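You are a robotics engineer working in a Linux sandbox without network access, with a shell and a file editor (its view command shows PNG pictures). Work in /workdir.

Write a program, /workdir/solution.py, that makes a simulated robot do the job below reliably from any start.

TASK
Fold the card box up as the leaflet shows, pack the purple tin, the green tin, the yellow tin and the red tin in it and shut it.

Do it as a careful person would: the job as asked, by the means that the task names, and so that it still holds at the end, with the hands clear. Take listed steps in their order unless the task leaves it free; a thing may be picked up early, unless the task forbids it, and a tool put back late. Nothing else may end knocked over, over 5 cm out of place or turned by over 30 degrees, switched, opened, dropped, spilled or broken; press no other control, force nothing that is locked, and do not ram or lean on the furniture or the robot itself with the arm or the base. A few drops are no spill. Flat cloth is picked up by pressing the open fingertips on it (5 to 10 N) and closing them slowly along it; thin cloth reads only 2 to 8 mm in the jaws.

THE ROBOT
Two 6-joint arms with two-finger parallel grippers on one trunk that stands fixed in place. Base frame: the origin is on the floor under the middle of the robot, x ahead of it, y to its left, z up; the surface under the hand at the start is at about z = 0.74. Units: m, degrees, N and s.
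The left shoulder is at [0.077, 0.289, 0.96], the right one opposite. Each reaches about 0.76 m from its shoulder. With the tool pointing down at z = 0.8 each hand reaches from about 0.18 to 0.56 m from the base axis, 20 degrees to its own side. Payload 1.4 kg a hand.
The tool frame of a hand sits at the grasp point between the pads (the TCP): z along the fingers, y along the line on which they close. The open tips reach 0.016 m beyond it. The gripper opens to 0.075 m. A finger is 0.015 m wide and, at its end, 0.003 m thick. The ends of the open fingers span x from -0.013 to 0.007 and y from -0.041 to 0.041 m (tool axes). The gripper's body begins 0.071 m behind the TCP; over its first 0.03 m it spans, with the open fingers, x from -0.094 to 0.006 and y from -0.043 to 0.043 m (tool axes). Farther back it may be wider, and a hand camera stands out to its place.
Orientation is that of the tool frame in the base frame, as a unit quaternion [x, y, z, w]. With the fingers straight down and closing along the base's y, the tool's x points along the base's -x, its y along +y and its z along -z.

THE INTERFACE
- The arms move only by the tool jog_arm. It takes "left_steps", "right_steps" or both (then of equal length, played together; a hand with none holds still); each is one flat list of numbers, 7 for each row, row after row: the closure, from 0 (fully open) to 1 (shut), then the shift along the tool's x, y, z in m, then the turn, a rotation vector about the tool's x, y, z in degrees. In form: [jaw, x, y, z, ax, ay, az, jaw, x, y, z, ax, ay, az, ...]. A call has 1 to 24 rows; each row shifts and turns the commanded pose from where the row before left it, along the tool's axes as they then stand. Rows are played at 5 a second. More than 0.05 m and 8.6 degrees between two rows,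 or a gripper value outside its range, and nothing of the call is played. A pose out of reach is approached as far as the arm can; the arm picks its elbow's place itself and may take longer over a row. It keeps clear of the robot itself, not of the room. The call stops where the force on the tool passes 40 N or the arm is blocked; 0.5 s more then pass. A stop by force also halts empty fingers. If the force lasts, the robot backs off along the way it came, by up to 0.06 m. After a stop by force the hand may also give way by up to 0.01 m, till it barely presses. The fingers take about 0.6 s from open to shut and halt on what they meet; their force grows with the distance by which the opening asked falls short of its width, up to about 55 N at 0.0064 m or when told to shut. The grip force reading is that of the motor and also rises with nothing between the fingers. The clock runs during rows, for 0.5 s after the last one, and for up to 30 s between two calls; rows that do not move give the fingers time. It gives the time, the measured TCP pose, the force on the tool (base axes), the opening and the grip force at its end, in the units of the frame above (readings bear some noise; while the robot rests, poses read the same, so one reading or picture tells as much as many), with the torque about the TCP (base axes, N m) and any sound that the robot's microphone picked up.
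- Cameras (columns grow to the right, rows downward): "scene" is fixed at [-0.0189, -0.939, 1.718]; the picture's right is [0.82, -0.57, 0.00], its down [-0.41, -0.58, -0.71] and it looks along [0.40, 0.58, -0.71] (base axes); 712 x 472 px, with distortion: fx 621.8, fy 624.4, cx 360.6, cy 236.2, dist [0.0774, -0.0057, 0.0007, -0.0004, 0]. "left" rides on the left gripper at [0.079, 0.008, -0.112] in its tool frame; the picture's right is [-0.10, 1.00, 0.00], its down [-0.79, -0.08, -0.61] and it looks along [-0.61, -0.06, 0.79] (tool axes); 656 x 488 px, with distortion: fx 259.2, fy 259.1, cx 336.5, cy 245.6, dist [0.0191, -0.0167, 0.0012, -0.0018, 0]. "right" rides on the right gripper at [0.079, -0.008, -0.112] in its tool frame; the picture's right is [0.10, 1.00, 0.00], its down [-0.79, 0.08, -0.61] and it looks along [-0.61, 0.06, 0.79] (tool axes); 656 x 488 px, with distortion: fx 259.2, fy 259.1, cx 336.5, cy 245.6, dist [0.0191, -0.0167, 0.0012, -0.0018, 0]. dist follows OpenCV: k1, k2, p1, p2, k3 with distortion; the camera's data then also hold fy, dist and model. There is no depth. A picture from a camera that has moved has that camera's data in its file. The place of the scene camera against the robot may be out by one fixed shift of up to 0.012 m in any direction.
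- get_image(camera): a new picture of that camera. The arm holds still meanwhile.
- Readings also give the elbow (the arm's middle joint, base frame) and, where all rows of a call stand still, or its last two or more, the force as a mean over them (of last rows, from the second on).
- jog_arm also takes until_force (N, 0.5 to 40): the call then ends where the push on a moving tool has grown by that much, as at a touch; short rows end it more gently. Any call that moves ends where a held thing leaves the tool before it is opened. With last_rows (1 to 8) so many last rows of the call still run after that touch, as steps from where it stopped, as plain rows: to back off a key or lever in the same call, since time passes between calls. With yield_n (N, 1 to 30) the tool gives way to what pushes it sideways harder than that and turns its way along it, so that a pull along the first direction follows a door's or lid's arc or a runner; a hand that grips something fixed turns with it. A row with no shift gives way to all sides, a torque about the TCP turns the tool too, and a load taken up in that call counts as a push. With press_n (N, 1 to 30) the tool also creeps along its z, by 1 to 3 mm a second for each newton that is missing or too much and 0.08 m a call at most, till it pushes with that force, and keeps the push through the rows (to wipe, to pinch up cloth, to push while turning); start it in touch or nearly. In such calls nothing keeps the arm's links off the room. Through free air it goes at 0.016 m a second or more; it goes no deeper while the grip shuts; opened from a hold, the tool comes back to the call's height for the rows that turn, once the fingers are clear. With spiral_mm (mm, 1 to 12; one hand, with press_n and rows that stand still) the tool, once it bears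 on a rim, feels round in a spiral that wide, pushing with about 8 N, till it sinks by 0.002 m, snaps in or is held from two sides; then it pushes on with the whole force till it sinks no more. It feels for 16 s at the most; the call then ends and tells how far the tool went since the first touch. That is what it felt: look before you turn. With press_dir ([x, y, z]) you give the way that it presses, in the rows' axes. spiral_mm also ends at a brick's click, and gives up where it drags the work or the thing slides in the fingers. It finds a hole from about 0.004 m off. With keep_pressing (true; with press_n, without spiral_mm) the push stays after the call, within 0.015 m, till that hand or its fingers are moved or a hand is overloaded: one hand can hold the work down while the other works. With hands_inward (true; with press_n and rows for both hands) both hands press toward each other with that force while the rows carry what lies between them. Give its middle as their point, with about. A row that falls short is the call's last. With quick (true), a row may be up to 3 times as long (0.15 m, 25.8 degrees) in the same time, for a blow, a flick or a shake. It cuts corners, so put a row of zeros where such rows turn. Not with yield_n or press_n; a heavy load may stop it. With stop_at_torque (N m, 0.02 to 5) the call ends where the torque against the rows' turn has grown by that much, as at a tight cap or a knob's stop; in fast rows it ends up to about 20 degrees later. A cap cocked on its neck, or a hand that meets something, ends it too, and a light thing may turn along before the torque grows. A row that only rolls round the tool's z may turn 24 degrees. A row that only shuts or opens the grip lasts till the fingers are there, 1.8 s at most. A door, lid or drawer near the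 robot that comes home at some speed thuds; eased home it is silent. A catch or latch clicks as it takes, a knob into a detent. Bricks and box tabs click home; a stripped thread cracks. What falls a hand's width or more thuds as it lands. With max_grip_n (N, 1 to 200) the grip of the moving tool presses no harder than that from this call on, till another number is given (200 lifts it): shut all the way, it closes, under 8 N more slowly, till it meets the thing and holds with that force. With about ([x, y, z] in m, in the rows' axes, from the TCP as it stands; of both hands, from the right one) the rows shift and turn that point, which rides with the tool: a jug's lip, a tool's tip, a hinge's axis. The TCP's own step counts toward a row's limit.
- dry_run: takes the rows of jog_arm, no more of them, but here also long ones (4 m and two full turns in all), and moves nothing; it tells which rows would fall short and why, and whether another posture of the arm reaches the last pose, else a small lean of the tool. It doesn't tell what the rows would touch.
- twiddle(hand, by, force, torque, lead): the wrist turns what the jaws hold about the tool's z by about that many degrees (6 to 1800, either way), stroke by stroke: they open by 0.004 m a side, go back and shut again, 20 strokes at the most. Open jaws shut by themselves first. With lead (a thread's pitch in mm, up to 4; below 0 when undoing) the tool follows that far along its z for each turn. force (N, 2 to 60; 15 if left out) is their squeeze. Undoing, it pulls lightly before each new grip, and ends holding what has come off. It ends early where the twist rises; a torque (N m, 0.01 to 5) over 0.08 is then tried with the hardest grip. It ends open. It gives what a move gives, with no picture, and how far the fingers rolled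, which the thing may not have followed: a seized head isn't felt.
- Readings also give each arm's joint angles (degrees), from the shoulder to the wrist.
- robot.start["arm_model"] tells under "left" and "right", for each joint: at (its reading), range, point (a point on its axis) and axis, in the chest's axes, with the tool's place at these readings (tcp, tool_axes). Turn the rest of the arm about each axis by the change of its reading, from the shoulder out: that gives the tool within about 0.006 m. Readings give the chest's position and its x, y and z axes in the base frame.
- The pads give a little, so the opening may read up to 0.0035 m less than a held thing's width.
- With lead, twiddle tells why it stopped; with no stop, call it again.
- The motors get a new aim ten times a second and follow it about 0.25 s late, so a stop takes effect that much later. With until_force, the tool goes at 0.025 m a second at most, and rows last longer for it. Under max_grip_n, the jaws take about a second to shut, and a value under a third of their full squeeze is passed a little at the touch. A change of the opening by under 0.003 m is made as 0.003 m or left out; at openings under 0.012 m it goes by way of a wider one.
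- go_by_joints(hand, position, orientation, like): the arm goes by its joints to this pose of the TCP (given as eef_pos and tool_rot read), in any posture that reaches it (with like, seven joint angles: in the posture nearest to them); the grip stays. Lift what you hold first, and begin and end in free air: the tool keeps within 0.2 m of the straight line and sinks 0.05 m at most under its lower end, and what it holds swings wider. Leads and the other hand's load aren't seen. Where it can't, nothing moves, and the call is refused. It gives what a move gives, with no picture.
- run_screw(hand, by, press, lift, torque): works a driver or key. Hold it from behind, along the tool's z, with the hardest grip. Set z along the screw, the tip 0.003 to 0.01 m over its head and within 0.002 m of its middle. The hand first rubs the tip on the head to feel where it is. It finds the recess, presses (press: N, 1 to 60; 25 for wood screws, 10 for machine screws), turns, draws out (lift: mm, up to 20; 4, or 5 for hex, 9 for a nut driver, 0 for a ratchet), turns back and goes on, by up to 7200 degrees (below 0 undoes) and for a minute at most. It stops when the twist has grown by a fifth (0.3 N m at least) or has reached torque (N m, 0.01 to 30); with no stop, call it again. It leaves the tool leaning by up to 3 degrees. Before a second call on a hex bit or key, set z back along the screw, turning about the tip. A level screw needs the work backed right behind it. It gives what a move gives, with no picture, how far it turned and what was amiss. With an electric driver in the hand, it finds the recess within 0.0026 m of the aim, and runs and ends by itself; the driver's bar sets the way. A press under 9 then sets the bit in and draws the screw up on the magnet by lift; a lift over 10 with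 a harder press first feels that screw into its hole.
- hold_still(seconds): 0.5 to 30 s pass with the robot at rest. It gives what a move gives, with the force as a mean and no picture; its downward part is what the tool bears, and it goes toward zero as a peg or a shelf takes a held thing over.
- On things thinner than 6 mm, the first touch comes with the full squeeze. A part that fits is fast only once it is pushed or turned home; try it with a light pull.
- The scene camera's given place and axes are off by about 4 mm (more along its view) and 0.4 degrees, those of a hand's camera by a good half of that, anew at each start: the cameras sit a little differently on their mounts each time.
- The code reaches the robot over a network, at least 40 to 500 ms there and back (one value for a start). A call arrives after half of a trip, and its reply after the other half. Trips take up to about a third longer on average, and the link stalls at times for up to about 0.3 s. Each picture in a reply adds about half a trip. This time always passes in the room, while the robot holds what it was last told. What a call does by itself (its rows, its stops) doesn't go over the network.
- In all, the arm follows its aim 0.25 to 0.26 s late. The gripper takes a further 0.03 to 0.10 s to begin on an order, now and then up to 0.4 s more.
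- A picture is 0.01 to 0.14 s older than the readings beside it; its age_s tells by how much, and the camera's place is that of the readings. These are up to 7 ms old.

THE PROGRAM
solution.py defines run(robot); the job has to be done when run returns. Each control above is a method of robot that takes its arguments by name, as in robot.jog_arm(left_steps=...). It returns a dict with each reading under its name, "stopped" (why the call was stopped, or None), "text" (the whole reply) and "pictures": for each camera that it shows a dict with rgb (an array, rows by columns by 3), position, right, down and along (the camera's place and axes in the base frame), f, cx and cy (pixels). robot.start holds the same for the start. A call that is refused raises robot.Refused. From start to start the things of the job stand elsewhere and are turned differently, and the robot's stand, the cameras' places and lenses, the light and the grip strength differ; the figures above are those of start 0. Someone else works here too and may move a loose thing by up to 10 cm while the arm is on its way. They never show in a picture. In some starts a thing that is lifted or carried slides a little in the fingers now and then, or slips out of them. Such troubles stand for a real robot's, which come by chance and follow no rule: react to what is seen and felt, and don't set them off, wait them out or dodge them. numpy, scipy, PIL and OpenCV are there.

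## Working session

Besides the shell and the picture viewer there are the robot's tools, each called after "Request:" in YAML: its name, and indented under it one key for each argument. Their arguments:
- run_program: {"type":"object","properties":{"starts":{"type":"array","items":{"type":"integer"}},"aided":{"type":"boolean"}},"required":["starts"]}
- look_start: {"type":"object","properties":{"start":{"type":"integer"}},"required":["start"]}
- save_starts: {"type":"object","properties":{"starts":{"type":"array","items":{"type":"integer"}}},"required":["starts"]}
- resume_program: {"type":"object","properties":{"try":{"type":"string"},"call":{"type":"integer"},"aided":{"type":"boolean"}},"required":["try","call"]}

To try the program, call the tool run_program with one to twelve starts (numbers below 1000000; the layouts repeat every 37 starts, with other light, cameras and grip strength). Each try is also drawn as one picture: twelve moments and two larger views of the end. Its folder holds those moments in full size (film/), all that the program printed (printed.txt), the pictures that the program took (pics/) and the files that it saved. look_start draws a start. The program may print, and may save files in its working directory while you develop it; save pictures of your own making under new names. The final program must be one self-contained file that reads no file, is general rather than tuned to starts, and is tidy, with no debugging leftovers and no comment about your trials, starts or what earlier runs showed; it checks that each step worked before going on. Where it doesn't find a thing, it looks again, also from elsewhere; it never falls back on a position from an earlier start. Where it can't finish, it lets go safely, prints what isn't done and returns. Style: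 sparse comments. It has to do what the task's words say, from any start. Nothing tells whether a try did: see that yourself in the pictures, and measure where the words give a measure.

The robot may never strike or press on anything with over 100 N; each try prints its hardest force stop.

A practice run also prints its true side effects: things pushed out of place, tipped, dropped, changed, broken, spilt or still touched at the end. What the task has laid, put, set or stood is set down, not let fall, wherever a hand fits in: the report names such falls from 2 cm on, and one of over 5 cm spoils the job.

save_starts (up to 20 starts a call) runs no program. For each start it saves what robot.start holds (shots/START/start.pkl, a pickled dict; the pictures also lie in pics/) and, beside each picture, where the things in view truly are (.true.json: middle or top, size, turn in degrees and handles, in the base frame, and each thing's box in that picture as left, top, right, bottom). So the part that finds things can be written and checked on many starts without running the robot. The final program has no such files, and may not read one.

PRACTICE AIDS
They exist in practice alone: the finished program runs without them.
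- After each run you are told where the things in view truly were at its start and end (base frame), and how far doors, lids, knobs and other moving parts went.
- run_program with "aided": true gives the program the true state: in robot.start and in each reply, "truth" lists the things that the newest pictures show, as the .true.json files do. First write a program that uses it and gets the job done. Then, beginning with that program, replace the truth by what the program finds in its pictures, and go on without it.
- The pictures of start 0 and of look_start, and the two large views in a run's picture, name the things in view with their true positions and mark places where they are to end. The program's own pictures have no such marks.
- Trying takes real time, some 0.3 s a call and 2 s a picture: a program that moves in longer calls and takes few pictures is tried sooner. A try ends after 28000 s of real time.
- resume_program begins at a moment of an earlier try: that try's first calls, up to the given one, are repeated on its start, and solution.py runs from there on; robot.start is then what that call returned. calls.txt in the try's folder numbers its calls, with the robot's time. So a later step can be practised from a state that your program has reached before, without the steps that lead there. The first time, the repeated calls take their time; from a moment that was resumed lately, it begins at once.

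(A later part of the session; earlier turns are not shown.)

```bash
cd /workdir; cat src/c_see.py
```

```text
def rims():
    """Points along each panel's outline, and the way out of the panel at them."""
    rows = []
    for index, (name, panel) in enumerate(PANELS.items()):
        corners = np.array(panel.outline, float)
        for a, b in zip(corners, np.roll(corners, -1, 0)):
            count, out = int(norm(b - a) / 8), (b - a)[::-1] * [1, -1] / norm(b - a)
            for x, y in a + np.outer(np.arange(count) + 0.5, b - a) / max(count, 1):
                tab = name == 'inner' and out[1] > 0.9 and 31 < abs(x) < 64
                rows.append((index, x, y + 2.8 * tab, CARD / 2, *out, 0))
    rows = np.array(rows)
    return rows[:, 0].astype(int), rows[:, 1:4], rows[:, 4:]


OWNER, RIM, OUTWARD = rims()
# Of each rim point, in the picture: the edge of the broad face, the way out, the cut's width, and what lies behind it.
Outline = namedtuple('Outline', 'pixels normals cut seen on_table')
Fit = namedtuple('Fit', 'box camera covariance seen matched')


def moved_by(names):
    return np.isin(list(PANELS), family(*names))[OWNER]


def unit(v):
    return v / (norm(v, axis=-1, keepdims=True) + 1e-9)


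def panel_poses(box, camera):
    return inv(camera)[..., None, :, :] @ np.stack(np.broadcast_arrays(*map(box.panel, PANELS)), -3)


def rim_points(panels):
    """In the camera's frame: the rim points, the way out, and the normal of the inner face."""
    x, y, z, origin = np.moveaxis(panels[..., OWNER, :3, :], -1, 0)
    return origin + x * RIM[:, :1] + y * RIM[:, 1:2] + z * RIM[:, 2:], x * OUTWARD[:, :1] + y * OUTWARD[:, 1:2], z


def first_hit(panels, ends):
    """How far along the ray to each rim point another panel comes, and which."""
    shares = []
    for index, (T, panel) in enumerate(zip(np.moveaxis(inv(panels), -3, 0), PANELS.values())):
        eye, rays = T[..., None, :3, 3], ends @ np.swapaxes(T[..., :3, :3], -1, -2)
        share = (CARD / 2 - eye[..., 2]) / (rays[..., 2] + 1e-9)
        corners = np.array(panel.outline, float)
        out = (np.roll(corners, -1, 0) - corners)[:, ::-1] * [1, -1]
        inside = ((eye + share[..., None] * rays)[..., :2] @ out.T < (corners * out).sum(1)).all(-1)
        shares.append(np.where(inside & (share > 0) & (OWNER != index), share, np.inf))
    return np.min(shares, 0), np.argmin(shares, 0)


class View:
    """What a camera sees from a pose, past the balls that stand for the arms."""

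    def __init__(self, lens, pose, centres, top=None):
        self.lens, self.pose, self.top = lens, pose, top
        rows, columns = lens['rgb'].shape[:2]
        u, v = np.meshgrid((np.arange(2, columns, 4) - lens['cx']) / lens['f'], (np.arange(2, rows, 4) - lens['cy']) / lens['f'])
        centres = apply(inv(pose), centres)
        ratio = np.resize(RADII + np.where(abs(RADII - 13) < 2, 10, 3.5), len(centres)) / norm(centres, axis=1)
        hidden = unit(np.dstack([u, v, np.ones_like(u)])) @ unit(centres[ratio < 0.9]).T > np.sqrt(1 - ratio[ratio < 0.9] ** 2)
        self.free = np.where(cv2.resize(hidden.any(-1).astype(np.uint8), (columns, rows)), np.nan, 1).astype(np.float32)

    @cached_property
    def logs(self):
        return np.log(cv2.GaussianBlur(self.lens['rgb'].astype(np.float32), (0, 0), 0.7) + 8) * self.free[..., None]

    @cached_property
    def warmth(self):
        """Tells card from table in any light."""
        return self.logs[..., 0] - self.logs[..., 2]

    @cached_property
    def light(self):
        return self.logs.mean(-1)

    def project(self, points):
        x, y = np.moveaxis(points[..., :2] / np.maximum(points[..., 2:], 1), -1, 0)
        k1, k2, p1, p2, k3 = self.lens['dist']
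        r2 = np.minimum(x * x + y * y, 3.0)
        gain = 1 + r2 * (k1 + r2 * (k2 + r2 * k3))
        u, v = x * gain + 2 * p1 * x * y + p2 * (r2 + 2 * x * x), y * gain + p1 * (r2 + 2 * y * y) + 2 * p2 * x * y
        return np.stack([self.lens['f'] * u + self.lens['cx'], self.lens['fy'] * v + self.lens['cy']], -1)

    def outline(self, box, camera):
        panels = panel_poses(box, camera)
        points, out, up = rim_points(panels)
        inner = (points * up).sum(-1) < 0
        near = np.where(inner[..., None], up, -up) * CARD / 2
        pixels = self.project(points + near)
        normals = unit(self.project(points + near + np.cross(up, out)) - pixels)[..., ::-1] * [1, -1]
        normals *= np.sign(((self.project(points + near + out) - pixels) * normals).sum(-1, keepdims=True))
        cut = np.maximum(((self.project(points - near) - pixels) * normals).sum(-1), 0)
        depth = norm(points, axis=-1)
        covered = first_hit(panels, points + near - out)[0] < 1
        share, behind = first_hit(panels, points + 3 * out)
        alike = abs((np.take_along_axis(panels[..., :3, 2], behind[..., None], -2) * up).sum(-1)) > 0.9
        merged = ((share - 1) * depth < 6) & (alike | inner | ((share - 1) * depth < -6))
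        seen = ~covered & ~merged & (points[..., 2] > 40) & np.isfinite(read(self.free, pixels))
        on_table = np.isinf(share)
        if self.top is not None:
            rays = (points + 5 * out) @ camera[:3, :3].T
            spots = camera[:2, 3] + rays[..., :2] * (TABLE - camera[2, 3]) / np.minimum(rays[..., 2:], -1e-3)
            on_table &= ((spots > self.top[0]) & (spots < self.top[1])).all(-1)
        return Outline(pixels, normals, cut, seen, on_table)

    def strength(self, outline, offsets):
        """How much the picture looks like the card's edge, at these offsets across the outline. Not a number where hidden."""
        pixels, normals, cut, _, on_table = (part[outline.seen] for part in outline)
        along_edge = normals[:, None, None, ::-1] * [1, -1] * np.array([-3, -1, 1, 3])[:, None]

        def band(image, *distances):
            spots = [pixels[:, None] + normals[:, None] * (offsets + np.reshape(d, (-1, 1)))[..., None] for d in distances]
            return np.mean([read(image, spot[:, :, None] + along_edge).mean(-1) for spot in spots], 0)

        def step(at):
            change = abs(band(self.light, at - 1.5, at - 0.5) - band(self.light, at + 0.5, at + 1.5))
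            return change ** 2 / (change ** 2 + 0.12 ** 2) * 0.8 + 0.2 * np.tanh(2 * change)

        inside, outside = band(self.warmth, -3, -1), band(self.warmth, cut + 1, cut + 3)
        shade = (step(0) + step(cut)) / 2
        return np.where(on_table[:, None], 0.4 * shade + 0.6 * np.clip((inside - outside) / 0.55, -0.5, 1), 0.8 * shade)


def read(image, pixels):
    flat = np.resize(pixels.astype(np.float32), (pixels.size // 2048 + 1, 1024, 2))
    values = cv2.remap(image, flat, None, cv2.INTER_LINEAR, borderValue=(np.nan,) * 4)
    return values.reshape(-1, *image.shape[2:])[:pixels.size // 2].reshape(pixels.shape[:-1] + image.shape[2:])


def varied(box, camera, names, z):
    """The box and the camera with changes: of the camera's pose, of the box's place, of the named angles."""
    turned = Rotation.from_rotvec(z[..., 3:6], degrees=True).as_matrix()
    error = shift(*z.T[:3])
    error[..., :3, :3] = turned
    pose = box.pose @ shift(z[..., 6], z[..., 7]) @ rz(z[..., 8])
    return Box(pose, box.angles | {name: box.angles[name] + z[..., 9 + i] for i, name in enumerate(names)}), camera @ error


def slopes(view, box, camera, names, z, outline):
    """How far each point of the outline moves across it with each change."""
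    points = rim_points(panel_poses(*varied(box, camera, names, z + 0.01 * np.eye(len(z) + 1, len(z)))))[0]
    pixels = view.project(points[:, outline.seen])
    return ((pixels[:-1] - pixels[-1]) * outline.normals[outline.seen]).sum(-1).T / 0.01


def sound(fit, least, points=slice(None)):
    return fit is not None and fit.matched[points].sum() >= max(least, 0.5 * fit.seen[points].sum())


def fit_box(view, box, spreads, doubts, without=()):
    """Draws the model's outline to the edges in the picture. Spreads are those of the camera's pose and the box's place."""
    names = list(doubts)
    spread = np.r_[spreads, list(doubts.values())] + 1e-3
    z, used = np.zeros(len(spread)), ~moved_by(without)
    for scale in (1, 0.6, 0.35, 0.2, 0.1, 0.04, 0, 0):
        outline = view.outline(*varied(box, view.pose, names, z))
        outline = outline._replace(seen=outline.seen & used)
        if outline.seen.sum() < 12:
            return None
        J = slopes(view, box, view.pose, names, z, outline)
        doubt = np.minimum(np.hypot(scale * norm(J * spread, axis=1), 1.2), 20)
        offsets = np.linspace(-2, 2, 33) * doubt[:, None]
        strength = view.strength(outline, offsets)
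        hidden = np.isnan(strength[:, 16])
        best = np.argmax(np.nan_to_num(strength) * np.exp(-(offsets / doubt[:, None]) ** 2 / 8), 1)[:, None]
        found, strength = (np.take_along_axis(a, best, 1)[:, 0] for a in (offsets, np.nan_to_num(strength)))
        change = np.zeros(len(z))
        for _ in range(4):
            miss = (found - J @ change) / doubt
            weight = np.clip(strength - 0.15, 0, 1) / (1 + miss ** 2) ** 2 / doubt ** 2 * ~hidden
            H = J.T @ (J * weight[:, None]) + np.diag(spread ** -2)
            change = np.linalg.solve(H, J.T @ (weight * found) - z / spread ** 2)
        z += change
    covariance = inv(H)
    seen, matched = np.zeros((2, len(RIM)), bool)
    seen[outline.seen], matched[outline.seen] = ~hidden, (strength > 0.3) & (abs(miss) < 1.2)
    return Fit(*varied(box, view.pose, names, z), covariance, seen, matched)


def scan(view, box, camera, angles, without):
    """Of rows of angles for some creases, those that the picture bears out best."""
    outline = view.outline(box.but(angles), camera)
    outline = outline._replace(seen=outline.seen & ~moved_by(without))
    strength = view.strength(outline, np.array([[-1.2, 0, 1.2]])).max(1)
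    evidence = np.zeros(outline.seen.shape)
    evidence[outline.seen] = np.nan_to_num(strength - np.where(outline.on_table[outline.seen], 0.35, 0.22))
    best = np.argmax(evidence.sum(1))
    return {name: row[best] for name, row in angles.items()}


# A shape to look for: points on its outline, the way out at them, and a judge of the change in colour across it.
Shape = namedtuple('Shape', 'points outward judge')
HUES = {'purple': 49, 'green': 231, 'yellow': 284, 'red': 353}


def straight(a, b, outward, count):
    return np.linspace(a, b, count), np.tile(outward, (count, 1))


def box_shape(box, view):
    points, outward, _ = rim_points(panel_poses(box, box.pose))
    panels, V = panel_poses(box, view.pose), inv(view.pose) @ box.pose
    on_rim = np.isinf(first_hit(panels, apply(V, points + 4 * outward))[0]) & (first_hit(panels, apply(V, points - outward))[0] > 1)
    return Shape(points[on_rim][::2], outward[on_rim][::2], lambda d: (d[..., 0] - d[..., 2]) / 0.45)


def leaflet_shape():
    edges = [straight([0, -205, 0], [0, 205, 0], [0, 0, -1], 40)] + [straight([0, 210 * s, 10], [0, 210 * s, 120], [0, s, 0], 12) for s in (-1, 1)]
    return Shape(*(apply(ry(LEAFLET_LEAN), np.vstack(part)) for part in zip(*edges)), lambda d: d.mean(-1) / 0.5)


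def edge_shape(a, b, outward):
    return Shape(*straight(a, b, outward, 40), lambda d: (d[..., 2] - d[..., 0]) / 0.6)


def tin_shape(colour):
    def judge(d):
        red, blue, hue = d[..., 0] - d[..., 1], d[..., 2] - d[..., 1], HUES[colour]
        return (red * cos(hue) + blue * sin(hue) - 1.5 * abs(blue * cos(hue) - red * sin(hue))) / 0.2

    around = np.arange(0, 360, 15)
    outward = np.c_[cos(around), sin(around), 0 * around]
    return Shape(TIN_RADIUS * outward + [0, 0, TIN_HEIGHT - 3], outward, judge)


def locate(views, shape, guess, spans, steps=(10, 3)):
    """Searches so far along x and y and in turn from a guess, in ever finer steps. Gives the best pose and its score."""
    for step in steps:
        sizes = np.array([step, step, step / 3])
        x, y, turned = (a[:, 0] for a in grid(*(np.arange(-n, n + 1) * size for n, size in zip(np.ceil(spans / sizes), sizes))))
        poses, scores = shift(x, y) @ guess @ rz(turned), 0
        for view in views:
            parts = np.array_split(inv(view.pose) @ poses, 1 + len(poses) * len(shape.points) // 100000)
            pairs = ([read(view.logs, view.project(apply(part, shape.points + d * shape.outward))) for d in (-step, step)] for part in parts)
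            scores = scores + np.concatenate([np.nansum(np.clip(shape.judge(a - b), -0.3, 1) - 0.3, 1) for a, b in pairs])
        guess, spans = poses[np.argmax(scores)], np.minimum(spans, 1.5 * sizes)
    return guess, scores.max() / len(shape.points)
```

```bash
cd /workdir; cat src/d_rig.py
```

```text
# Spread of what is calibrated: joint offsets, the camera's mount, the arm's foot.
CAL_SPREAD = np.r_[[3.5] * 6, [1.5] * 3, [0.23] * 3, [4] * 3, [0.57] * 3]
Step = namedtuple('Step', 'pose width force point', defaults=(None, np.zeros(3), TIP))


class Arm:
    """One arm's readings, and the model that turns them into true poses."""

    def __init__(self, hand, reply):
        self.hand, self.cal = hand, np.zeros(18)
        self.sag, self.way = np.zeros(6), np.zeros(6)
        self.read(reply)
        self.resync()
        self.gape = GAPE
        self.lens = reply['pictures'][hand]
        self.mount = inv(self.command) @ camera_pose(self.lens)

    def read(self, reply):
        self.q = ik(self.hand, tool_pose(reply, self.hand))[0]
        self.force = -np.array(reply.get(self.hand + '_mean force', reply[self.hand + '_wrist_force']))
        self.width = reply[self.hand + '_grip_width'] * 1000
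        self.squeeze = reply[self.hand + '_gripper_force']  #d

    def resync(self):
        self.command, self.aim = fk(self.hand, self.q), self.q - self.sag

    def foot(self, cal):
        return shoulder(self.hand) @ twist(cal[12:]) @ inv(shoulder(self.hand))

    def true(self, q, cal=None):
        cal = self.cal if cal is None else cal
        return self.foot(cal) @ fk(self.hand, q + cal[:6])

    def camera(self, q, cal=None):
        cal = self.cal if cal is None else cal
        return self.true(q, cal) @ self.mount @ twist(cal[6:12])

    def solve(self, T):
        q, slack = ik(self.hand, inv(self.foot(self.cal)) @ T)
        return q - self.cal[:6], slack

    def balls(self, q, width):
        return apply(self.foot(self.cal), balls(self.hand, q + self.cal[:6], width))

    @property
    def strain(self):
        return ik(self.hand, self.command)[0] - self.sag - self.q

    @property
    def links(self):
        """Joint angles with the flex that lies beyond the encoders."""
        return self.q - FLEX * (self.strain - np.clip(self.strain, -STICTION, STICTION))

    @property
    def pose(self):
        return self.true(self.links)

    @property
    def goal(self):
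        return self.true(self.aim)

    def loaded(self, q, force, point):
        """The joint command under which the arm stands at q and exerts the force."""
        return q + self.sag + (1 + FLEX) * (compliance(self.hand, q, point) @ np.asarray(force, float)[..., None])[..., 0]

    def rows(self, step):
        q = self.solve(step.pose)[0]
        self.way = np.clip(self.way + (q - self.aim) / (0.5 * STICTION), -1, 1)
        self.aim, self.gape = q, self.gape if step.width is None else float(np.clip(step.width, 0, GAPE))
        target = fk(self.hand, self.loaded(q, step.force, step.point) + 0.7 * self.way * STICTION)
        change = untwist(inv(self.command) @ target)
        rows = []
        for left in range(1 + int(max(norm(change[:3]) / 45, norm(change[3:]) / 8.4)), 0, -1):
            change = untwist(inv(self.command) @ target) / left
            self.command = self.command @ twist(change)
            rows.append([1 - self.gape / GAPE, *change[:3] / 1000, *change[3:]])
        return rows


def between(A, B, pace=25.0, point=TIP):
    """Poses that take a point of the tool along a straight line from A to B."""
    change = untwist(inv(A @ shift(*point)) @ B @ shift(*point))
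    count = 1 + int(max(norm(change[:3]) / pace, norm(change[3:]) / 7))
    return [A @ shift(*point) @ twist(change * (i + 1) / count) @ shift(*-point) for i in range(count)]


def reach(q):
    return np.minimum(np.minimum(q - LOWEST, HIGHEST - q).min(-1) / 8, (q[..., 2] - FORE_BEND - 12) / 10)


def off_trunk(hand, q, width):
    return (distance(BOARD, balls(hand, q, width)) - RADII - 7).min(-1) / 12


def apart(ours, theirs):
    radii = [np.resize(RADII[BULKY], bulk.shape[2]) for bulk in (ours, theirs)]
    reach = radii[0][:, None] + radii[1] + 6
    return np.array([[min((cdist(a[k], b[k]) - reach).min() for k in (0, 1)) for b in theirs] for a in ours]) / 20


def rows_of(conditions, rows, count):
    return {key: value[rows] if np.ndim(value) > 1 and len(value) == count else value for key, value in conditions.items()}


def merit(score, cost):
    return np.minimum(score, 1) + 0.2 * score - cost - 10 * (score < 0.1)


def shortlist(score, cost, count):
    order = np.argsort(-merit(score, np.ravel(cost)))
    return order[score[order] > 0.05][:count]


class Rig:
    """Both arms, what stands around them, and moves that keep clear of it."""

    def __init__(self, robot):
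        self.robot = robot
        self.arms = {hand: Arm(hand, robot.start) for hand in HANDS}
        self.box, self.tins, self.fixtures = None, {}, dict(FIXTURES)
        self.heard, self.busy, self.laden = '', set(), set()

    def call(self, name, **args):
        reply = getattr(self.robot, name)(**args)
        if 'left_eef_pos' in reply:
            for arm in self.arms.values():
                arm.read(reply)
        self.heard += ''.join(line for line in reply.get('text', '').splitlines() if line.startswith('heard'))
        return reply

    def play(self, hand, steps, **options):
        """Card that slides out of the jaws stops a call, too, but does no harm."""
        arm = self.arms[hand]
        rows = [(i, row) for i, step in enumerate(steps) for row in arm.rows(step)]
        for first in range(0, len(rows), 24):
            reply = self.call('jog_arm', **{hand + '_steps': [x for _, row in rows[first:first + 24] for x in row]}, **options)
            if reply['stopped'] or 'out of reach' in reply['text']:
                print('STOP', hand, reply['stopped'] or [l for l in reply['text'].split('\n') if 'out of reach' in l][0])  #d
                arm.resync()
                slid = re.search(r'row (\d+).*left the tool', reply['stopped'] or '')
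                if slid and hand not in self.laden:
                    return self.play(hand, steps[rows[min(first + int(slid[1]), len(rows)) - 1][0]:], **options)
                raise Trouble(f'the {hand} arm was stopped')

    def move(self, hand, pose, width=None, force=np.zeros(3), point=TIP, pace=25.0, rest=1, **options):
        poses = between(self.arms[hand].goal, pose, pace, point)
        self.play(hand, [Step(T, width, force, point) for T in poses + [pose] * rest], **options)

    def rate(self, hand, poses, width, force=None, point=TIP, box=None, touch=()):
        """For each row of poses: 1 or more if all are in easy reach and well clear, below 0 if not possible."""
        arm = self.arms[hand]
        q, slack = arm.solve(poses)
        pushed = q if force is None else arm.loaded(q, force, point)
        score = np.minimum(np.minimum(reach(q), reach(pushed)), np.minimum(slack / 10, 1.5)).min(-1)
        live = score > 0
        if live.any():
            width = np.broadcast_to(width, slack.shape)[live]
            clear = self.clearance(arm.balls(q[live], width), (box or self.box).pick((live,)), touch)
            score[live] = np.minimum(score[live], np.minimum(clear, off_trunk(hand, pushed[live], width)).min(-1))
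        return score

    def clearance(self, centres, box, touch):
        need = np.minimum(0.2 * FROM_TIP, 20)
        solids = self.fixtures | {name: tin_solid(place) for name, place in self.tins.items()} | box.solids()
        score = np.full(centres.shape[:-2], 1.5)
        for name, solid in solids.items():
            gap = distance(solid, centres) - RADII
            if name in touch:
                gap = np.where(ON_FINGER, np.inf, gap / need)
            elif name == 'table':
                gap = np.where(FROM_TIP > 15, gap / need, np.inf)
            else:
                gap = gap / (need + 4)
            score = np.minimum(score, gap.min(-1))
        return score

    def bulk(self, hand, poses, width, force=None, point=TIP, **_):
        """For each row of poses, the arm's larger balls where they truly are and where the robot is told to put them."""
        arm = self.arms[hand]
        q = arm.solve(poses)[0]
        told = balls(hand, q if force is None else arm.loaded(q, force, point), width)
        return np.stack([arm.balls(q, width), told], 1)[..., BULKY, :].reshape(len(poses), 2, -1, 3)

    def room(self, hand, bulk):
        other = self.arms[OTHER[hand]]
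        told = balls(other.hand, ik(other.hand, other.command)[0], other.width)
        return apart(bulk, np.array([[other.balls(other.links, other.width), told]])[..., BULKY, :])[:, 0]

    def choose(self, hand, poses, width, cost, what, **conditions):
        """The best row of poses; the other hand makes way unless it is busy."""
        score = self.rate(hand, poses, width, **conditions)
        short = shortlist(score, cost, 150)
        if len(short):
            room = self.room(hand, self.bulk(hand, poses[short], **rows_of(dict(conditions, width=width), short, len(poses))))
            score = np.minimum(score[short], room if OTHER[hand] in self.busy else np.maximum(room, 1))
            best = np.argmax(merit(score, np.ravel(cost)[short]))
            self.planned(what, score[best], np.ravel(cost)[short][best], hand)  #d
            if score[best] > 0.05:
                if room[best] < 1 and OTHER[hand] not in self.busy:
                    self.park(OTHER[hand])
                return short[best]
        raise Unreachable(f'found no way for the {hand} hand to {what}')

    def go(self, hand, pose, width=None):
        """Goes through free air; the other hand makes way if it has to."""
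        other, way = OTHER[hand], self.route(hand, pose, width)
        if other not in self.busy and (way is None or self.room(hand, self.bulk(hand, np.array([way]), GAPE))[0] < 2):
            self.park(other)
            way = self.route(hand, pose, width)
        self.travel(hand, way, width)

    def park(self, hand):
        self.travel(hand, self.route(hand, shift(280, 330 * SIDE[hand], 960) @ DOWN))

    def travel(self, hand, way, width=None):
        arm = self.arms[hand]
        if way is None:
            raise Trouble(f'found no way for the {hand} hand to move')
        self.play(hand, [Step(T, width) for T in way + way[-1:] * 2])
        arm.sag += 0.5 * np.clip(arm.aim - arm.q, -2, 2)

    def route(self, hand, pose, width=None):
        """The shortest clear way through raised, withdrawn and random poses, or None."""
        arm = self.arms[hand]
        width = max(arm.gape if width is None else width, arm.width)
        ends = np.array([arm.goal, pose])
        q = arm.solve(ends)[0]
        along_way, turned, x, y, z = np.random.default_rng(0).random((5, 70, 1))
        spots = arm.true(q[0] + (q[1] - q[0]) * np.clip(2 * turned[:, 0, None] - 0.5, 0, 1))
        spots[:, :3, 3] = ends[0, :3, 3] + (ends[1] - ends[0])[:3, 3] * along_way + np.c_[200 * x - 110, (260 * y - 40) * SIDE[hand], 170 * z]
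        near = [shift(z=d) @ ends for d in (30, 70, 130)] + [ends @ shift(z=-d) for d in (30, 70)]
        nodes = np.vstack([q, arm.solve(np.concatenate(near + [spots]))[0]])

        def margins(q):
            true = arm.balls(q, width)
            room = self.room(hand, np.stack([true, balls(hand, q, width)], 1)[..., BULKY, :])
            return np.min([reach(q), self.clearance(true, self.box, ()), off_trunk(hand, q, width), room - 0.2], 0)

        def span(a, b):
            return norm((a - b) * [7, 7, 6, 3, 3, 2], axis=-1)

        scores = margins(nodes)
        wanted = np.minimum(scores[:2], 0.8) - 0.1
        nodes = nodes[(scores > 0.5) | (np.arange(len(nodes)) < 2) | ((np.arange(len(nodes)) < 12) & (scores > wanted.min()))]
        cost, worst = span(nodes[:, None], nodes) + 40, {}
        for _ in range(80):
            before = dijkstra(cost, indices=1, return_predecessors=True)[1]
            path = [0]
            while path[-1] != 1:
                path.append(before[path[-1]])
            legs = [tuple(sorted(leg)) for leg in zip(path, path[1:])]
            if all(leg in worst for leg in legs):
                break
            for a, b in set(legs) - set(worst):
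                q = np.linspace(nodes[a], nodes[b], 3 + int(span(nodes[a], nodes[b]) / 18))
                need = np.minimum(0.8, (wanted + span(q[:, None], nodes[:2]) / 150).min(1))
                lack = np.maximum(need - margins(q), 0)
                worst[a, b] = lack.max()
                cost[a, b] = cost[b, a] = cost[a, b] + 3000 * lack.max() ** 2 + 100 * lack.sum()
        lack = max(worst.get(leg, 9) for leg in legs)
        if lack > 0.2: print('  route', hand, 'lack %.2f' % lack, wanted.round(2))  #d
        if lack > 0.6:
            return None
        way = []
        for a, b in zip(nodes[path], nodes[path[1:]]):
            way += list(arm.true(np.linspace(a, b, 1 + len(between(arm.true(a), arm.true(b), 35)))[1:]))
        return way

    def land(self, hand, pose, point=TIP):
        """Lowers the hand till it touches; tells how much higher than in the pose that was."""
        arm = self.arms[hand]
        self.move(hand, shift(z=7) @ pose, pace=7, rest=2)
        free = arm.force[2]
        for height in (3.5, 1.5, -0.5, -2.5, -5, -8, -12):
            self.move(hand, shift(z=height) @ pose, rest=2)
            if arm.force[2] < free - 3.5:
                print('  land', hand, height, 'F %.1f -> %.1f' % (free, arm.force[2]), (apply(arm.pose, point) - apply(pose, point)).round(1))  #d
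                return apply(arm.pose, point)[2] - apply(pose, point)[2]
        raise Trouble(f'the {hand} hand felt nothing under it')

    def follow(self, hand, steps):
        """Plays the steps two at a time, pushing harder or less as the soft wrist lags or leads."""
        arm, bias = self.arms[hand], np.zeros(3)
        for k in range(0, len(steps), 2):
            part = [step._replace(force=step.force + bias) for step in steps[k:k + 2]]
            self.play(hand, part + part[-1:])
            lag = apply(part[-1].pose, part[-1].point) - apply(arm.pose, part[-1].point)
            bias = np.clip(bias + 0.15 * lag, -5, 5)
            self.trace(hand, k, part[-1], lag)  #d
            if norm(lag) > 20:
                raise Trouble(f'the {hand} hand is held up')

    def withdraw(self):
        """Takes both hands off whatever they touch."""
        for hand in sorted(HANDS, key=lambda hand: hand in self.busy):
            arm = self.arms[hand]
            self.busy.discard(hand)
            with suppress(Trouble):
                self.play(hand, [Step(arm.pose, arm.width + 12)] * 3, max_grip_n=200)
                ways = shift(z=np.array([40, 40, 20, 0])) @ arm.pose @ shift(z=np.array([-20, 0, -30, -45]))
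                self.move(hand, ways[np.argmax(np.minimum(self.rate(hand, ways[:, None], arm.gape), 0.5))], pace=12)
```

```bash
cd /workdir; cat src/e_eyes.py src/g_job.py src/x_dev.py
```

```text
# The way, in the tool's axes, in which the camera has a clear view past the fingers.
GAZE = np.array([-0.235, 0, 0.972])
RAW_CAMERA, CAMERA, PLACE = [10] * 3 + [2.5] * 3, [2] * 3 + [0.5] * 3, [5, 5, 2]
Sighting = namedtuple('Sighting', 'hand q box weight place lens')


class Lookout(Rig):
    """Finds the things, calibrates the arms on the flat blank and keeps track of the box."""

    def __init__(self, robot):
        super().__init__(robot)
        self.sightings, self.places, self.top = [], [], None

    def view(self, hand, q=None, lens=None):
        arm, other = self.arms[hand], self.arms[OTHER[hand]]
        q = arm.links if q is None else q
        return View(lens or arm.lens, arm.camera(q), np.vstack([arm.balls(q, arm.width), other.balls(other.links, other.width)]), self.top)

    def picture(self, hand):
        return self.view(hand, lens=self.call('get_image', camera=hand)['pictures'][hand])

    def sights(self, hand, targets, distances):
        """Joint angles in easy reach at which the hand's camera has one of the targets in plain view."""
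        arm = self.arms[hand]
        index, roll, tilt, toward, far = (a[:, 0] for a in grid(range(len(targets)), range(-180, 180, 30), [12, 30, 45], range(0, 360, 45), distances))
        poses = placed(shift(*np.array(targets)[index].T) @ ori(roll, tilt, toward), arm.mount[:3, 3] + far[:, None] * GAZE)
        score = self.rate(hand, poses[:, None], GAPE)
        return arm.solve(poses[(score > 0.9) & (apply(poses, TIP)[:, 2] > TABLE + 45)])[0]

    def find_blank(self):
        guess = shift(390, -100, TABLE)
        for attempt in range(4):
            views = {hand: self.picture(hand) for hand in HANDS}
            places = [locate([view], box_shape(Box(guess), view), guess, (200, 260, 45), (15, 5))[0] for view in views.values()]
            fits = [fit_box(view, Box(place), RAW_CAMERA + [0] * 3, {}) for view, place in zip(views.values(), places)]
            best = np.argmax([fit.matched.sum() * sound(fit, 1) if fit else 0 for fit in fits])
            if sound(fits[best], 85):
                self.box, self.places = Box(places[best]), [places[best]]
                for hand in (HANDS[best], HANDS[1 - best]):
                    self.calibrate(hand, views[hand].lens)
                return
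            for hand, arm in self.arms.items():
                self.move(hand, shift(z=20) @ arm.goal @ rz(20 * (-1) ** attempt * (attempt + 1) * SIDE[hand]))
        raise Trouble('found no flat box')

    def survey(self):
        """Looks at the blank in postures as unlike as may be, and then for what stands around it."""
        x, y = self.box.pose[:2, 3]
        self.fixtures.update(leaflet=leaflet_solid(shift(x + 130, y, TABLE)), wall=wall_solid(min(y - 350, -450)))
        for hand in ('right', 'left'):
            arm, taken = self.arms[hand], len(self.sightings)
            targets = apply(self.box.pose, [(0, y + 70 * SIDE[hand], 0) for y in (-70, 30)])
            options = self.sights(hand, targets, [230, 310])
            tried, scale = [arm.q], np.array([2, 2, 2, 1, 1, 0.6])
            while len(self.sightings) < taken + 7 and len(tried) < 12 and len(options):
                i = np.argmax(cdist(options * scale, tried * scale).min(1))
                q, options = options[i], np.delete(options, i, 0)
                view = self.view(hand, q)
                if view.outline(self.box, view.pose).seen.sum() > 90:
                    tried.append(q)
                    self.go(hand, arm.true(q))
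                    self.calibrate(hand, self.picture(hand).lens)
            if len(self.sightings) < taken + 4:
                raise Trouble(f'the {hand} camera lost the flat box')
        views = [View(s.lens, self.arms[s.hand].camera(s.q), self.arms[s.hand].balls(s.q, GAPE)) for s in self.sightings]
        foot = self.seek('leaflet', views, leaflet_shape(), shift(x + 200, y, TABLE), (120, 180, 12), (10, 3))
        self.fixtures['leaflet'] = leaflet_solid(foot)
        middle = shift(*foot[:3, 3])
        left, right = (self.seek("table's end", views, edge_shape([-150, 0, 0], [150, 0, 0], [0, s, 0]), middle @ shift(-150, 370 * s), (0, 200, 0))[1, 3] for s in (1, -1))
        near, score = locate(views, edge_shape([0, -300, 0], [0, 300, 0], [-1, 0, 0]), middle @ shift(-370), (100, 0, 0))
        self.top = np.array([(near[0, 3] if score > 0.3 else x - 130, right), (foot[0, 3], left)])
        self.fixtures['wall'] = wall_solid(right - 20)
        for colour in HUES:
            self.find_tin(colour, views)

    def calibrate(self, hand, lens):
        arm = self.arms[hand]
        view = self.view(hand, lens=lens)
        fit = fit_box(view, self.box, RAW_CAMERA + [0] * 3, {})
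        if not sound(fit, 70):
            place = locate([view], box_shape(self.box, view), self.box.pose, (130, 130, 30))[0]
            fit = fit_box(view, Box(place), RAW_CAMERA + [0] * 3, {})
            if not sound(fit, 70):
                return
            if norm((place - self.box.pose)[:2, 3]) > 25:
                self.box = Box(place)
                self.places.append(place)
        weight = np.linalg.cholesky(inv(fit.covariance[:6, :6] + np.diag([1.0] * 3 + [0.17 ** 2] * 3))).T
        self.sightings.append(Sighting(hand, arm.q.copy(), inv(fit.camera) @ fit.box.pose, weight, len(self.places) - 1, lens))

        def unpack(z):
            return dict(zip(HANDS, z[:36].reshape(2, 18))), np.array(self.places) @ shift(z[36::3], z[37::3]) @ rz(z[38::3])

        def residual(z):
            cal, places = unpack(z)
            misses = [s.weight @ untwist(s.box @ inv(places[s.place]) @ self.arms[s.hand].camera(s.q, cal[s.hand])) for s in self.sightings]
            return np.concatenate([z[:36] / np.tile(CAL_SPREAD, 2)] + misses)

        guess = np.concatenate([self.arms[h].cal for h in HANDS] + [np.zeros(3 * len(self.places))])
        z = least_squares(residual, guess, loss='soft_l1', f_scale=2.0, x_scale=np.r_[CAL_SPREAD, CAL_SPREAD, [5, 5, 1] * len(self.places)], max_nfev=8).x
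        print('  cal', hand, fit.matched.sum(), fit.seen.sum(), untwist(inv(view.pose) @ fit.camera).round(1), 'rms %.2f' % residual(z)[36:].std())  #d
        cal, places = unpack(z)
        self.box.pose, self.places = places[-1], list(places)
        for arm in self.arms.values():
            arm.cal = cal[arm.hand]

    def seek(self, what, views, shape, guess, spans, steps=(10, 3)):
        """Finds a thing in the pictures at hand, or else in new ones from elsewhere."""
        views = list(views)
        for attempt in range(5):
            pose, score = locate(views, shape, guess, spans, steps) if views else (guess, 0)
            print('  seek', what, pose[:2, 3].round(), '%.2f' % score)  #d
            if score > 0.35 or attempt == 4:
                break
            target = guess[:3, 3] + np.r_[spans[:2], 0] * [(0, 0.6, 0), (-0.3, 0, 0), (0, -0.6, 0), (0.4, 0.6, 0)][attempt]
            hand = 'left' if target[1] > -80 else 'right'
            options = self.sights(hand, [target], [260, 340, 420])
            if len(options):
                self.go(hand, self.arms[hand].true(options[np.argmin(norm(options - self.arms[hand].q, axis=1))]), GAPE)
                views.append(self.picture(hand))
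        if score <= 0.35:
            raise Trouble('found no ' + what)
        return pose

    def find_tin(self, colour, views=()):
        self.tins.pop(colour, None)
        spans = np.r_[(self.top[1] - self.top[0]) / 2 + [30, 0], 0]
        self.tins[colour] = self.seek(colour + ' tin', views, tin_shape(colour), shift(*self.top.mean(0) + [30, 0], TABLE), spans, (7, 2.5))[:3, 3]

    def doubts(self, loose=()):
        return {name: 6 if name in loose else 2.5 for name, angle in self.box.angles.items() if angle or name in loose}

    def accept(self, fit):
        self.box = Box(fit.box.pose, {name: max(float(angle), 0) for name, angle in fit.box.angles.items()})

    def look(self, hand):
        """Looks at the box from where the hand is about to work. Gives the move that sets planned poses right."""
        view = self.picture(hand)
        fit = fit_box(view, self.box, CAMERA + PLACE, self.doubts())
        self.record('look', hand, view, fit)  #d
        if not sound(fit, 15):
            if fit and fit.matched.sum() < 0.3 * fit.seen.sum() > 12:
                raise Trouble('the box is not where it was')
            return np.eye(4)
        error = view.pose @ inv(fit.camera) @ fit.box.pose @ inv(self.box.pose)
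        tip = apply(self.arms[hand].pose, TIP) - [0, 0, 25]
        self.accept(fit)
        return placed(shift(*apply(error, tip)) @ rz(yaw_of(error)), tip)

    def vantage(self, names, tried):
        """The hand and posture from which these creases and the box's place would be measured best."""
        wanted = moved_by(names) if names else moved_by(['base'])
        target = rim_points(panel_poses(self.box, np.eye(4)))[0][wanted].mean(0)
        target += 0.25 * (self.box.pose[:3, 3] - target)
        doubts, rated = self.doubts(names) | {name: 30 for name in names}, []
        spread = np.r_[CAMERA, PLACE, list(doubts.values())]
        for hand, arm in self.arms.items():
            options = self.sights(hand, [target], [210, 280])
            for q in np.random.default_rng(len(tried)).permutation(options)[:22]:
                view = self.view(hand, q)
                outline = view.outline(self.box, view.pose)
                J = slopes(view, self.box, view.pose, list(doubts), np.zeros(len(spread)), outline)
                weight = np.where(outline.on_table[outline.seen], 0.3, 0.07)
                left = np.sqrt(np.diag(inv(J.T @ (J * weight[:, None]) + np.diag(spread ** -2.0))))
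                cost = sum(left[9 + list(doubts).index(name)] for name in names) / max(len(names), 1) + left[6:9].sum() / 3
                cost += 12 / (1 + np.sum(outline.seen & wanted)) + norm(q - arm.q) / 250
                rated.append((cost + 5 * sum(norm(view.pose[:3, 3] - eye) < 100 for eye in tried), hand, q))
        if not rated:
            raise Trouble('found no place to look from')
        return min(rated, key=lambda option: option[0])[1:]

    def inspect(self, *scans):
        """Measures the box's place and some creases. Each scan gives rows of angles that these might have."""
        names, tried = [name for angles in scans for name in angles], []
        for _ in range(4):
            hand, q = self.vantage(names, tried)
            self.go(hand, self.arms[hand].true(q))
            view = self.picture(hand)
            tried.append(view.pose[:3, 3])
            fit = self.measure(view, scans)
            self.record('inspect', hand, view, fit, scans)  #d
            if sound(fit, 30) and all(sound(fit, 6, moved_by(angles)) for angles in scans):
                return self.accept(fit)
        raise Trouble('could not make out the box')

    def measure(self, view, scans):
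        names = [name for angles in scans for name in angles]
        steady = {name: doubt for name, doubt in self.doubts().items() if name not in names}
        fit = fit_box(view, self.box, CAMERA + PLACE, steady, names)
        if not sound(fit, 20):
            place = locate([view], box_shape(self.box, view), self.box.pose, (130, 130, 30))[0]
            fit = fit_box(view, Box(place, self.box.angles), CAMERA + PLACE, steady, names)
            if not sound(fit, 20):
                return None
        box = fit.box
        for i, angles in enumerate(scans):
            box = box.but(scan(view, box, fit.camera, angles, [name for later in scans[i + 1:] for name in later]))
        return fit_box(view, box, CAMERA + PLACE, self.doubts(names))


SPRING = 0.58
SPOTS = dict(zip(HUES, [(-37, -36), (37, -36), (-37, 27), (37, 27)]))
LATCHED = dict(front=90.0, top=93.0, inner=87.0)


def any_angle(name, most=110):
    return {name: np.arange(0, most, 1.5)}


class Job(Hands):
    """The steps in their order; each is looked at afterward and done again where needed."""

    def until(self, what, done, act, check, tries=4):
        self.doing = what
        for _ in range(tries):
            if done():
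                return
            print('==', what)  #d
            try:
                act()
            except Trouble as trouble:
                print(f'{what}: {trouble}')
                self.withdraw()
            check()
            self.checkpoint(what)  #d
        if not done():
            raise Trouble('it did not work out')

    def flap(self, name, most, least):
        def act():
            if self.box.angles[name] < 8:
                self.pry(name, LENGTHS[name], family(name) + (PANELS[name].parent,), [-25, 0, 25])
                self.box.angles[name] = 19
            else:
                self.sweep(name, most)
                self.box.angles[name] = SPRING * most

        self.until('fold the ' + name, lambda: self.box.angles[name] >= least, act, lambda: self.inspect(any_angle(name)), 6)

    def ear(self, name):
        side, mosts = PANELS[name].parent, iter((152, 158, 162, 162))

        def act():
            self.fold_ear(name, next(mosts))
            self.box.angles[name] = 88

        self.until('fold the ' + name, lambda: self.box.angles[name] >= 76, act, lambda: self.inspect(any_angle(name, 125)))

    def front(self):
        rests = np.transpose([(0, 0, 0), (0, 5, 7), (8, 8, 14), (45, 10, 15), (52, 15, 45), (52, 35, 68), (70, 45, 70)])
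        states = {name: np.r_[np.interp(np.arange(0, 6, 0.1), range(7), row), LATCHED[name]] for name, row in zip(ROLL, rests)}

        def act():
            if sum(self.box.angles[name] for name in LATCHED) < 5:
                self.pry('top', 60, ROLL[:3], [-47, -15, 0, 15, 47])
                self.box.angles.update(top=6, inner=6)
            else:
                self.roll_front()
                self.box.angles.update(LATCHED)

        self.until('fold the front wall', lambda: self.box.angles['top'] > 75, act, lambda: self.inspect(states), 6)

    def back(self):
        def act():
            self.fold_back()
            self.box.angles['back'] = 29

        self.until('fold the back wall', lambda: self.box.angles['back'] > 17, act, lambda: self.inspect(any_angle('back', 70)))

    def flat(self):
        def act():
            self.press_flat()
            self.box.angles['back'] = 3

        self.until('lay the lid flat', lambda: self.box.angles['back'] < 10, act, lambda: self.inspect(any_angle('back', 70)))

    def tin(self, colour):
        def done():
            return colour in self.tins and abs(apply(inv(self.box.pose), self.tins[colour])[:2]).max() < 60

        self.until(f'pack the {colour} tin', done, lambda: self.pack(colour, *SPOTS[colour]), lambda: done() or self.find_tin(colour), 5)

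    def lid(self):
        back, lid = (a[:, 0] for a in grid(np.arange(8, 90, 4), np.arange(0, 96, 4.5)))

        def act():
            self.shut()
            self.box.angles.update(back=88, lid=94, tuck=85)

        self.until('shut the lid', lambda: self.box.angles['back'] + self.box.angles['lid'] > 174, act, lambda: self.inspect(dict(back=back, lid=lid)))

    def steps(self):
        ends = ('near ', 'far ')
        return ([partial(self.flap, end + 'side', 148, 78) for end in ends] + [partial(self.ear, end + 'front ear') for end in ends]
                + [self.front] + [partial(self.ear, end + 'back ear') for end in ends] + [self.back, self.flat]
                + [partial(self.flap, end + 'wing', 174, 88) for end in ends] + [partial(self.flap, 'tuck', 112, 52), self.back]
                + [partial(self.tin, colour) for colour in HUES] + [self.lid])


import pickle, os, time
NAMES = {'card box ' + k: v for k, v in {'front wall': 'front', 'wall top': 'top', 'inner wall': 'inner', 'back wall': 'back', 'lid': 'lid', 'tuck flap': 'tuck'}.items()}
for _a, _b in (('right', 'near'), ('left', 'far')):
    for _c, _d in (('side', 'side'), ('front ear', 'front ear'), ('back ear', 'back ear'), ('lid wing', 'wing')):
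        NAMES[f'card box {_a} {_c}'] = f'{_b} {_d}'
def _short(k): return ''.join(w[0] for w in k.split()) if ' ' in k else k
def _note(g, reply):
    if not hasattr(g, 'ta'): g.ta = {}; g.tbox = None; g.ttins = {}; g.shown = {}; g.ttilt = 0
    truth = reply.get('truth') or []; g.fresh = set()
    for t in truth:
        n = t['name']
        if 'now' in t:
            k = NAMES.get(n, 'tuck' if 'flap' in n else n); g.ta[k] = t['now']; g.fresh.add(k)
        elif n.endswith(' tin'): g.ttins[n[:-4]] = np.array(t['centre']) * 1000 - [0, 0, 10]
        elif n == 'card box':
            c = np.array(t['centre']) * 1000; yaw = (t['yaw']) % 360 - 180; num = den = 0
            for u in truth:
                k = NAMES.get(u['name'])
                if k in PANELS and PANELS[k].parent == 'base' and 'pivot' in u:
                    m = PANELS[k].hinge; d = np.array(u['pivot'][:2]) * 1000 - c[:2]
                    num += m[0] * d[1] - m[1] * d[0]; den += m[0] * d[0] + m[1] * d[1]
            if den > 10000 and t['tilt'] < 3: yaw = (atan(num, den) + yaw) / 2
            g.tbox = shift(c[0], c[1], TABLE) @ rz(yaw); g.ttilt = t['tilt']; g.fresh.add('box')
_call = Rig.call
def _call2(g, name, **a):
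    g.calls = getattr(g, 'calls', 0) + 1; r = _call(g, name, **a)
    if name == 'get_image': _note(g, r)
    return r
Rig.call = _call2
def _where(g, B):
    if g.tbox is None: return ''
    D = inv(B) @ getattr(g, 'gauge', np.eye(4)) @ g.tbox
    return 'd(%.0f %.0f %.1f)%s ' % (D[0, 3], D[1, 3], yaw_of(D), ('' if 'box' in g.fresh else '~') + (' t%s' % g.ttilt if g.ttilt else ''))
def _state(g, cam):
    if not getattr(g, 'aided', False): return ''
    g.call('get_image', camera=cam)
    return _where(g, g.box.pose) + ' '.join('%s=%.0f' % (_short(k), v) for k, v in g.ta.items() if k in g.fresh and abs(v - g.box.angles.get(k, 0)) > 2.5)
Rig.state = _state
def _planned(g, what, score, cost, text):
    print('  plan', what, '%.2f cost %.2f' % (score, cost), text)
Rig.planned = _planned
def _trace(g, hand, k, step, lag):
    if norm(lag) > 7 or norm(g.arms[hand].force) > 18: print('   lag', hand, k, (g.box.pose[:3, :3].T @ lag).round(), (g.box.pose[:3, :3].T @ g.arms[hand].force).round())
Rig.trace = _trace
def _record(g, kind, hand, view, fit, scans=None):
    d = dict(kind=kind, hand=hand, lens={k: v for k, v in view.lens.items() if k != 'rgb'}, jpg=cv2.imencode('.png', view.lens['rgb'])[1], pose=view.pose, top=view.top,
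             free=np.packbits(np.isfinite(view.free)), box=(g.box.pose, dict(g.box.angles)), scans=scans, ta=dict(g.ta), fresh=set(g.fresh), tbox=g.tbox, gauge=getattr(g, 'gauge', np.eye(4)), ttins=dict(g.ttins), tip=apply(g.arms[hand].pose, TIP))
    if kind == 'tin':
        d['tin'] = fit; print('  tin', fit[0], '%.2f' % fit[2], (fit[1][:2, 3] - apply(d['gauge'], g.ttins[fit[0]])[:2]).round(1) if fit[0] in g.ttins else '')
    elif fit is None: print('  ' + kind, hand, 'no fit')
    else:
        names = [n for a in scans or () for n in a]; e = view.pose @ inv(fit.camera) @ fit.box.pose @ inv(g.box.pose); tip = d['tip'] - [0, 0, 25]
        ang = ' '.join('%s=%.0f%s' % (_short(k), v, '/%.0f%s' % (g.ta[k], '' if k in g.fresh else '~') if k in g.ta else '') for k, v in fit.box.angles.items() if k in names or abs(v - g.box.angles[k]) > 4 or (k in g.fresh and abs(v - g.ta[k]) > 3))
        print('  ' + kind, '#%d' % g.calls, hand, '%d/%d' % (fit.matched.sum(), fit.seen.sum()), *['%d/%d' % (fit.matched[moved_by(a)].sum(), fit.seen[moved_by(a)].sum()) for a in scans or ()], 'fix', (apply(e, tip) - tip).round(1), _where(g, fit.box.pose) + ang)
    pickle.dump(d, open('see_%04d.pkl' % g.calls, 'wb'))
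Rig.record = _record
def _checkpoint(g, name):
    d = {k: v for k, v in g.__dict__.items() if k not in ('robot', 'sightings')}
    d.update(arms={h: a.__dict__ for h, a in g.arms.items()}, box=g.box.__dict__, fixtures={k: tuple(v) for k, v in g.fixtures.items()})
    pickle.dump(d, open('at_%d.pkl' % g.calls, 'wb')); print('  checkpoint', g.calls, 'cpu %.0f' % time.process_time())
Rig.checkpoint = _checkpoint
def restore(robot, run, call, cls=None):
    d = pickle.load(open('/workdir/runs/%s/at_%d.pkl' % (run, call), 'rb')); cls = cls or Job
    g = cls.__new__(cls); g.__dict__.update(d); g.robot = robot; g.sightings = []
    for h in HANDS:
        a = Arm.__new__(Arm); a.__dict__.update(d['arms'][h]); g.arms[h] = a
    g.box = Box(**d['box']); g.fixtures = {k: Solid(*v) for k, v in d['fixtures'].items()} | FIXTURES
    g.aided = 'truth' in robot.start
    return g
def begin(robot):
    g = Job(robot); _note(g, robot.start); g.aided = 'truth' in robot.start; g.next = 0
    g.find_blank(); g.survey()
    if g.aided:
        g.gauge = g.box.pose @ inv(g.tbox)
        print('gauge', untwist(inv(g.tbox) @ g.box.pose).round(1), {k: (v - apply(g.gauge, g.ttins[k]))[:2].round().tolist() for k, v in g.tins.items() if k in g.ttins})
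    print('box', g.box.pose[:2, 3].round(), '%.0f' % yaw_of(g.box.pose), 'top', g.top.round().tolist()); g.checkpoint('cal')
    return g
def why(g, hand, poses, width, force=None, point=TIP, box=None, touch=(), top=1):
    arm = g.arms[hand]; q, slack = arm.solve(poses); pushed = q if force is None else arm.loaded(q, force, point)
    parts = {'j%d' % (j + 1): np.minimum(np.minimum(q, pushed) - LOWEST, HIGHEST - np.maximum(q, pushed))[..., j] / 8 for j in range(6)}
    parts['reach'] = np.minimum(slack, np.minimum(q, pushed)[..., 2] - FORE_BEND - 12) / 10
    c = arm.balls(q, np.broadcast_to(width, slack.shape)); need = np.minimum(0.2 * FROM_TIP, 20)
    for name, solid in (g.fixtures | {n: tin_solid(p) for n, p in g.tins.items()} | (box or g.box).solids()).items():
        gap = distance(solid, c) - RADII
        parts[name] = (np.where(ON_FINGER, np.inf, gap / need) if name in touch else np.where(FROM_TIP > 15, gap / need, np.inf) if name == 'table' else gap / (need + 4)).min(-1)
    parts['trunk'] = (distance(BOARD, balls(hand, pushed, np.broadcast_to(width, slack.shape))) - RADII - 7).min(-1) / 12
    tot = np.min([v.min(-1) for v in parts.values()], 0)
    for i in np.argsort(-tot)[:top]:
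        print('  why', hand, ' '.join('%s[%d]=%.2f' % (k, v[i].argmin(), v[i].min()) for k, v in sorted(parts.items(), key=lambda kv: kv[1][i].min())[:3]))
_rate = Rig.rate
def _rate2(g, hand, poses, width, **k):
    s = _rate(g, hand, poses, width, **k)
    if s.max() < getattr(g, 'explain', -9) and len(s) > 4: why(g, hand, poses, width, **k)
    return s
Rig.rate = _rate2
def carry_on(g, last=99):
    try:
        for k, step in list(enumerate(g.steps()))[g.next:last]:
            g.next = k; step()
    except Trouble as t:
        print('NOT DONE', g.doing, t); g.withdraw()
```

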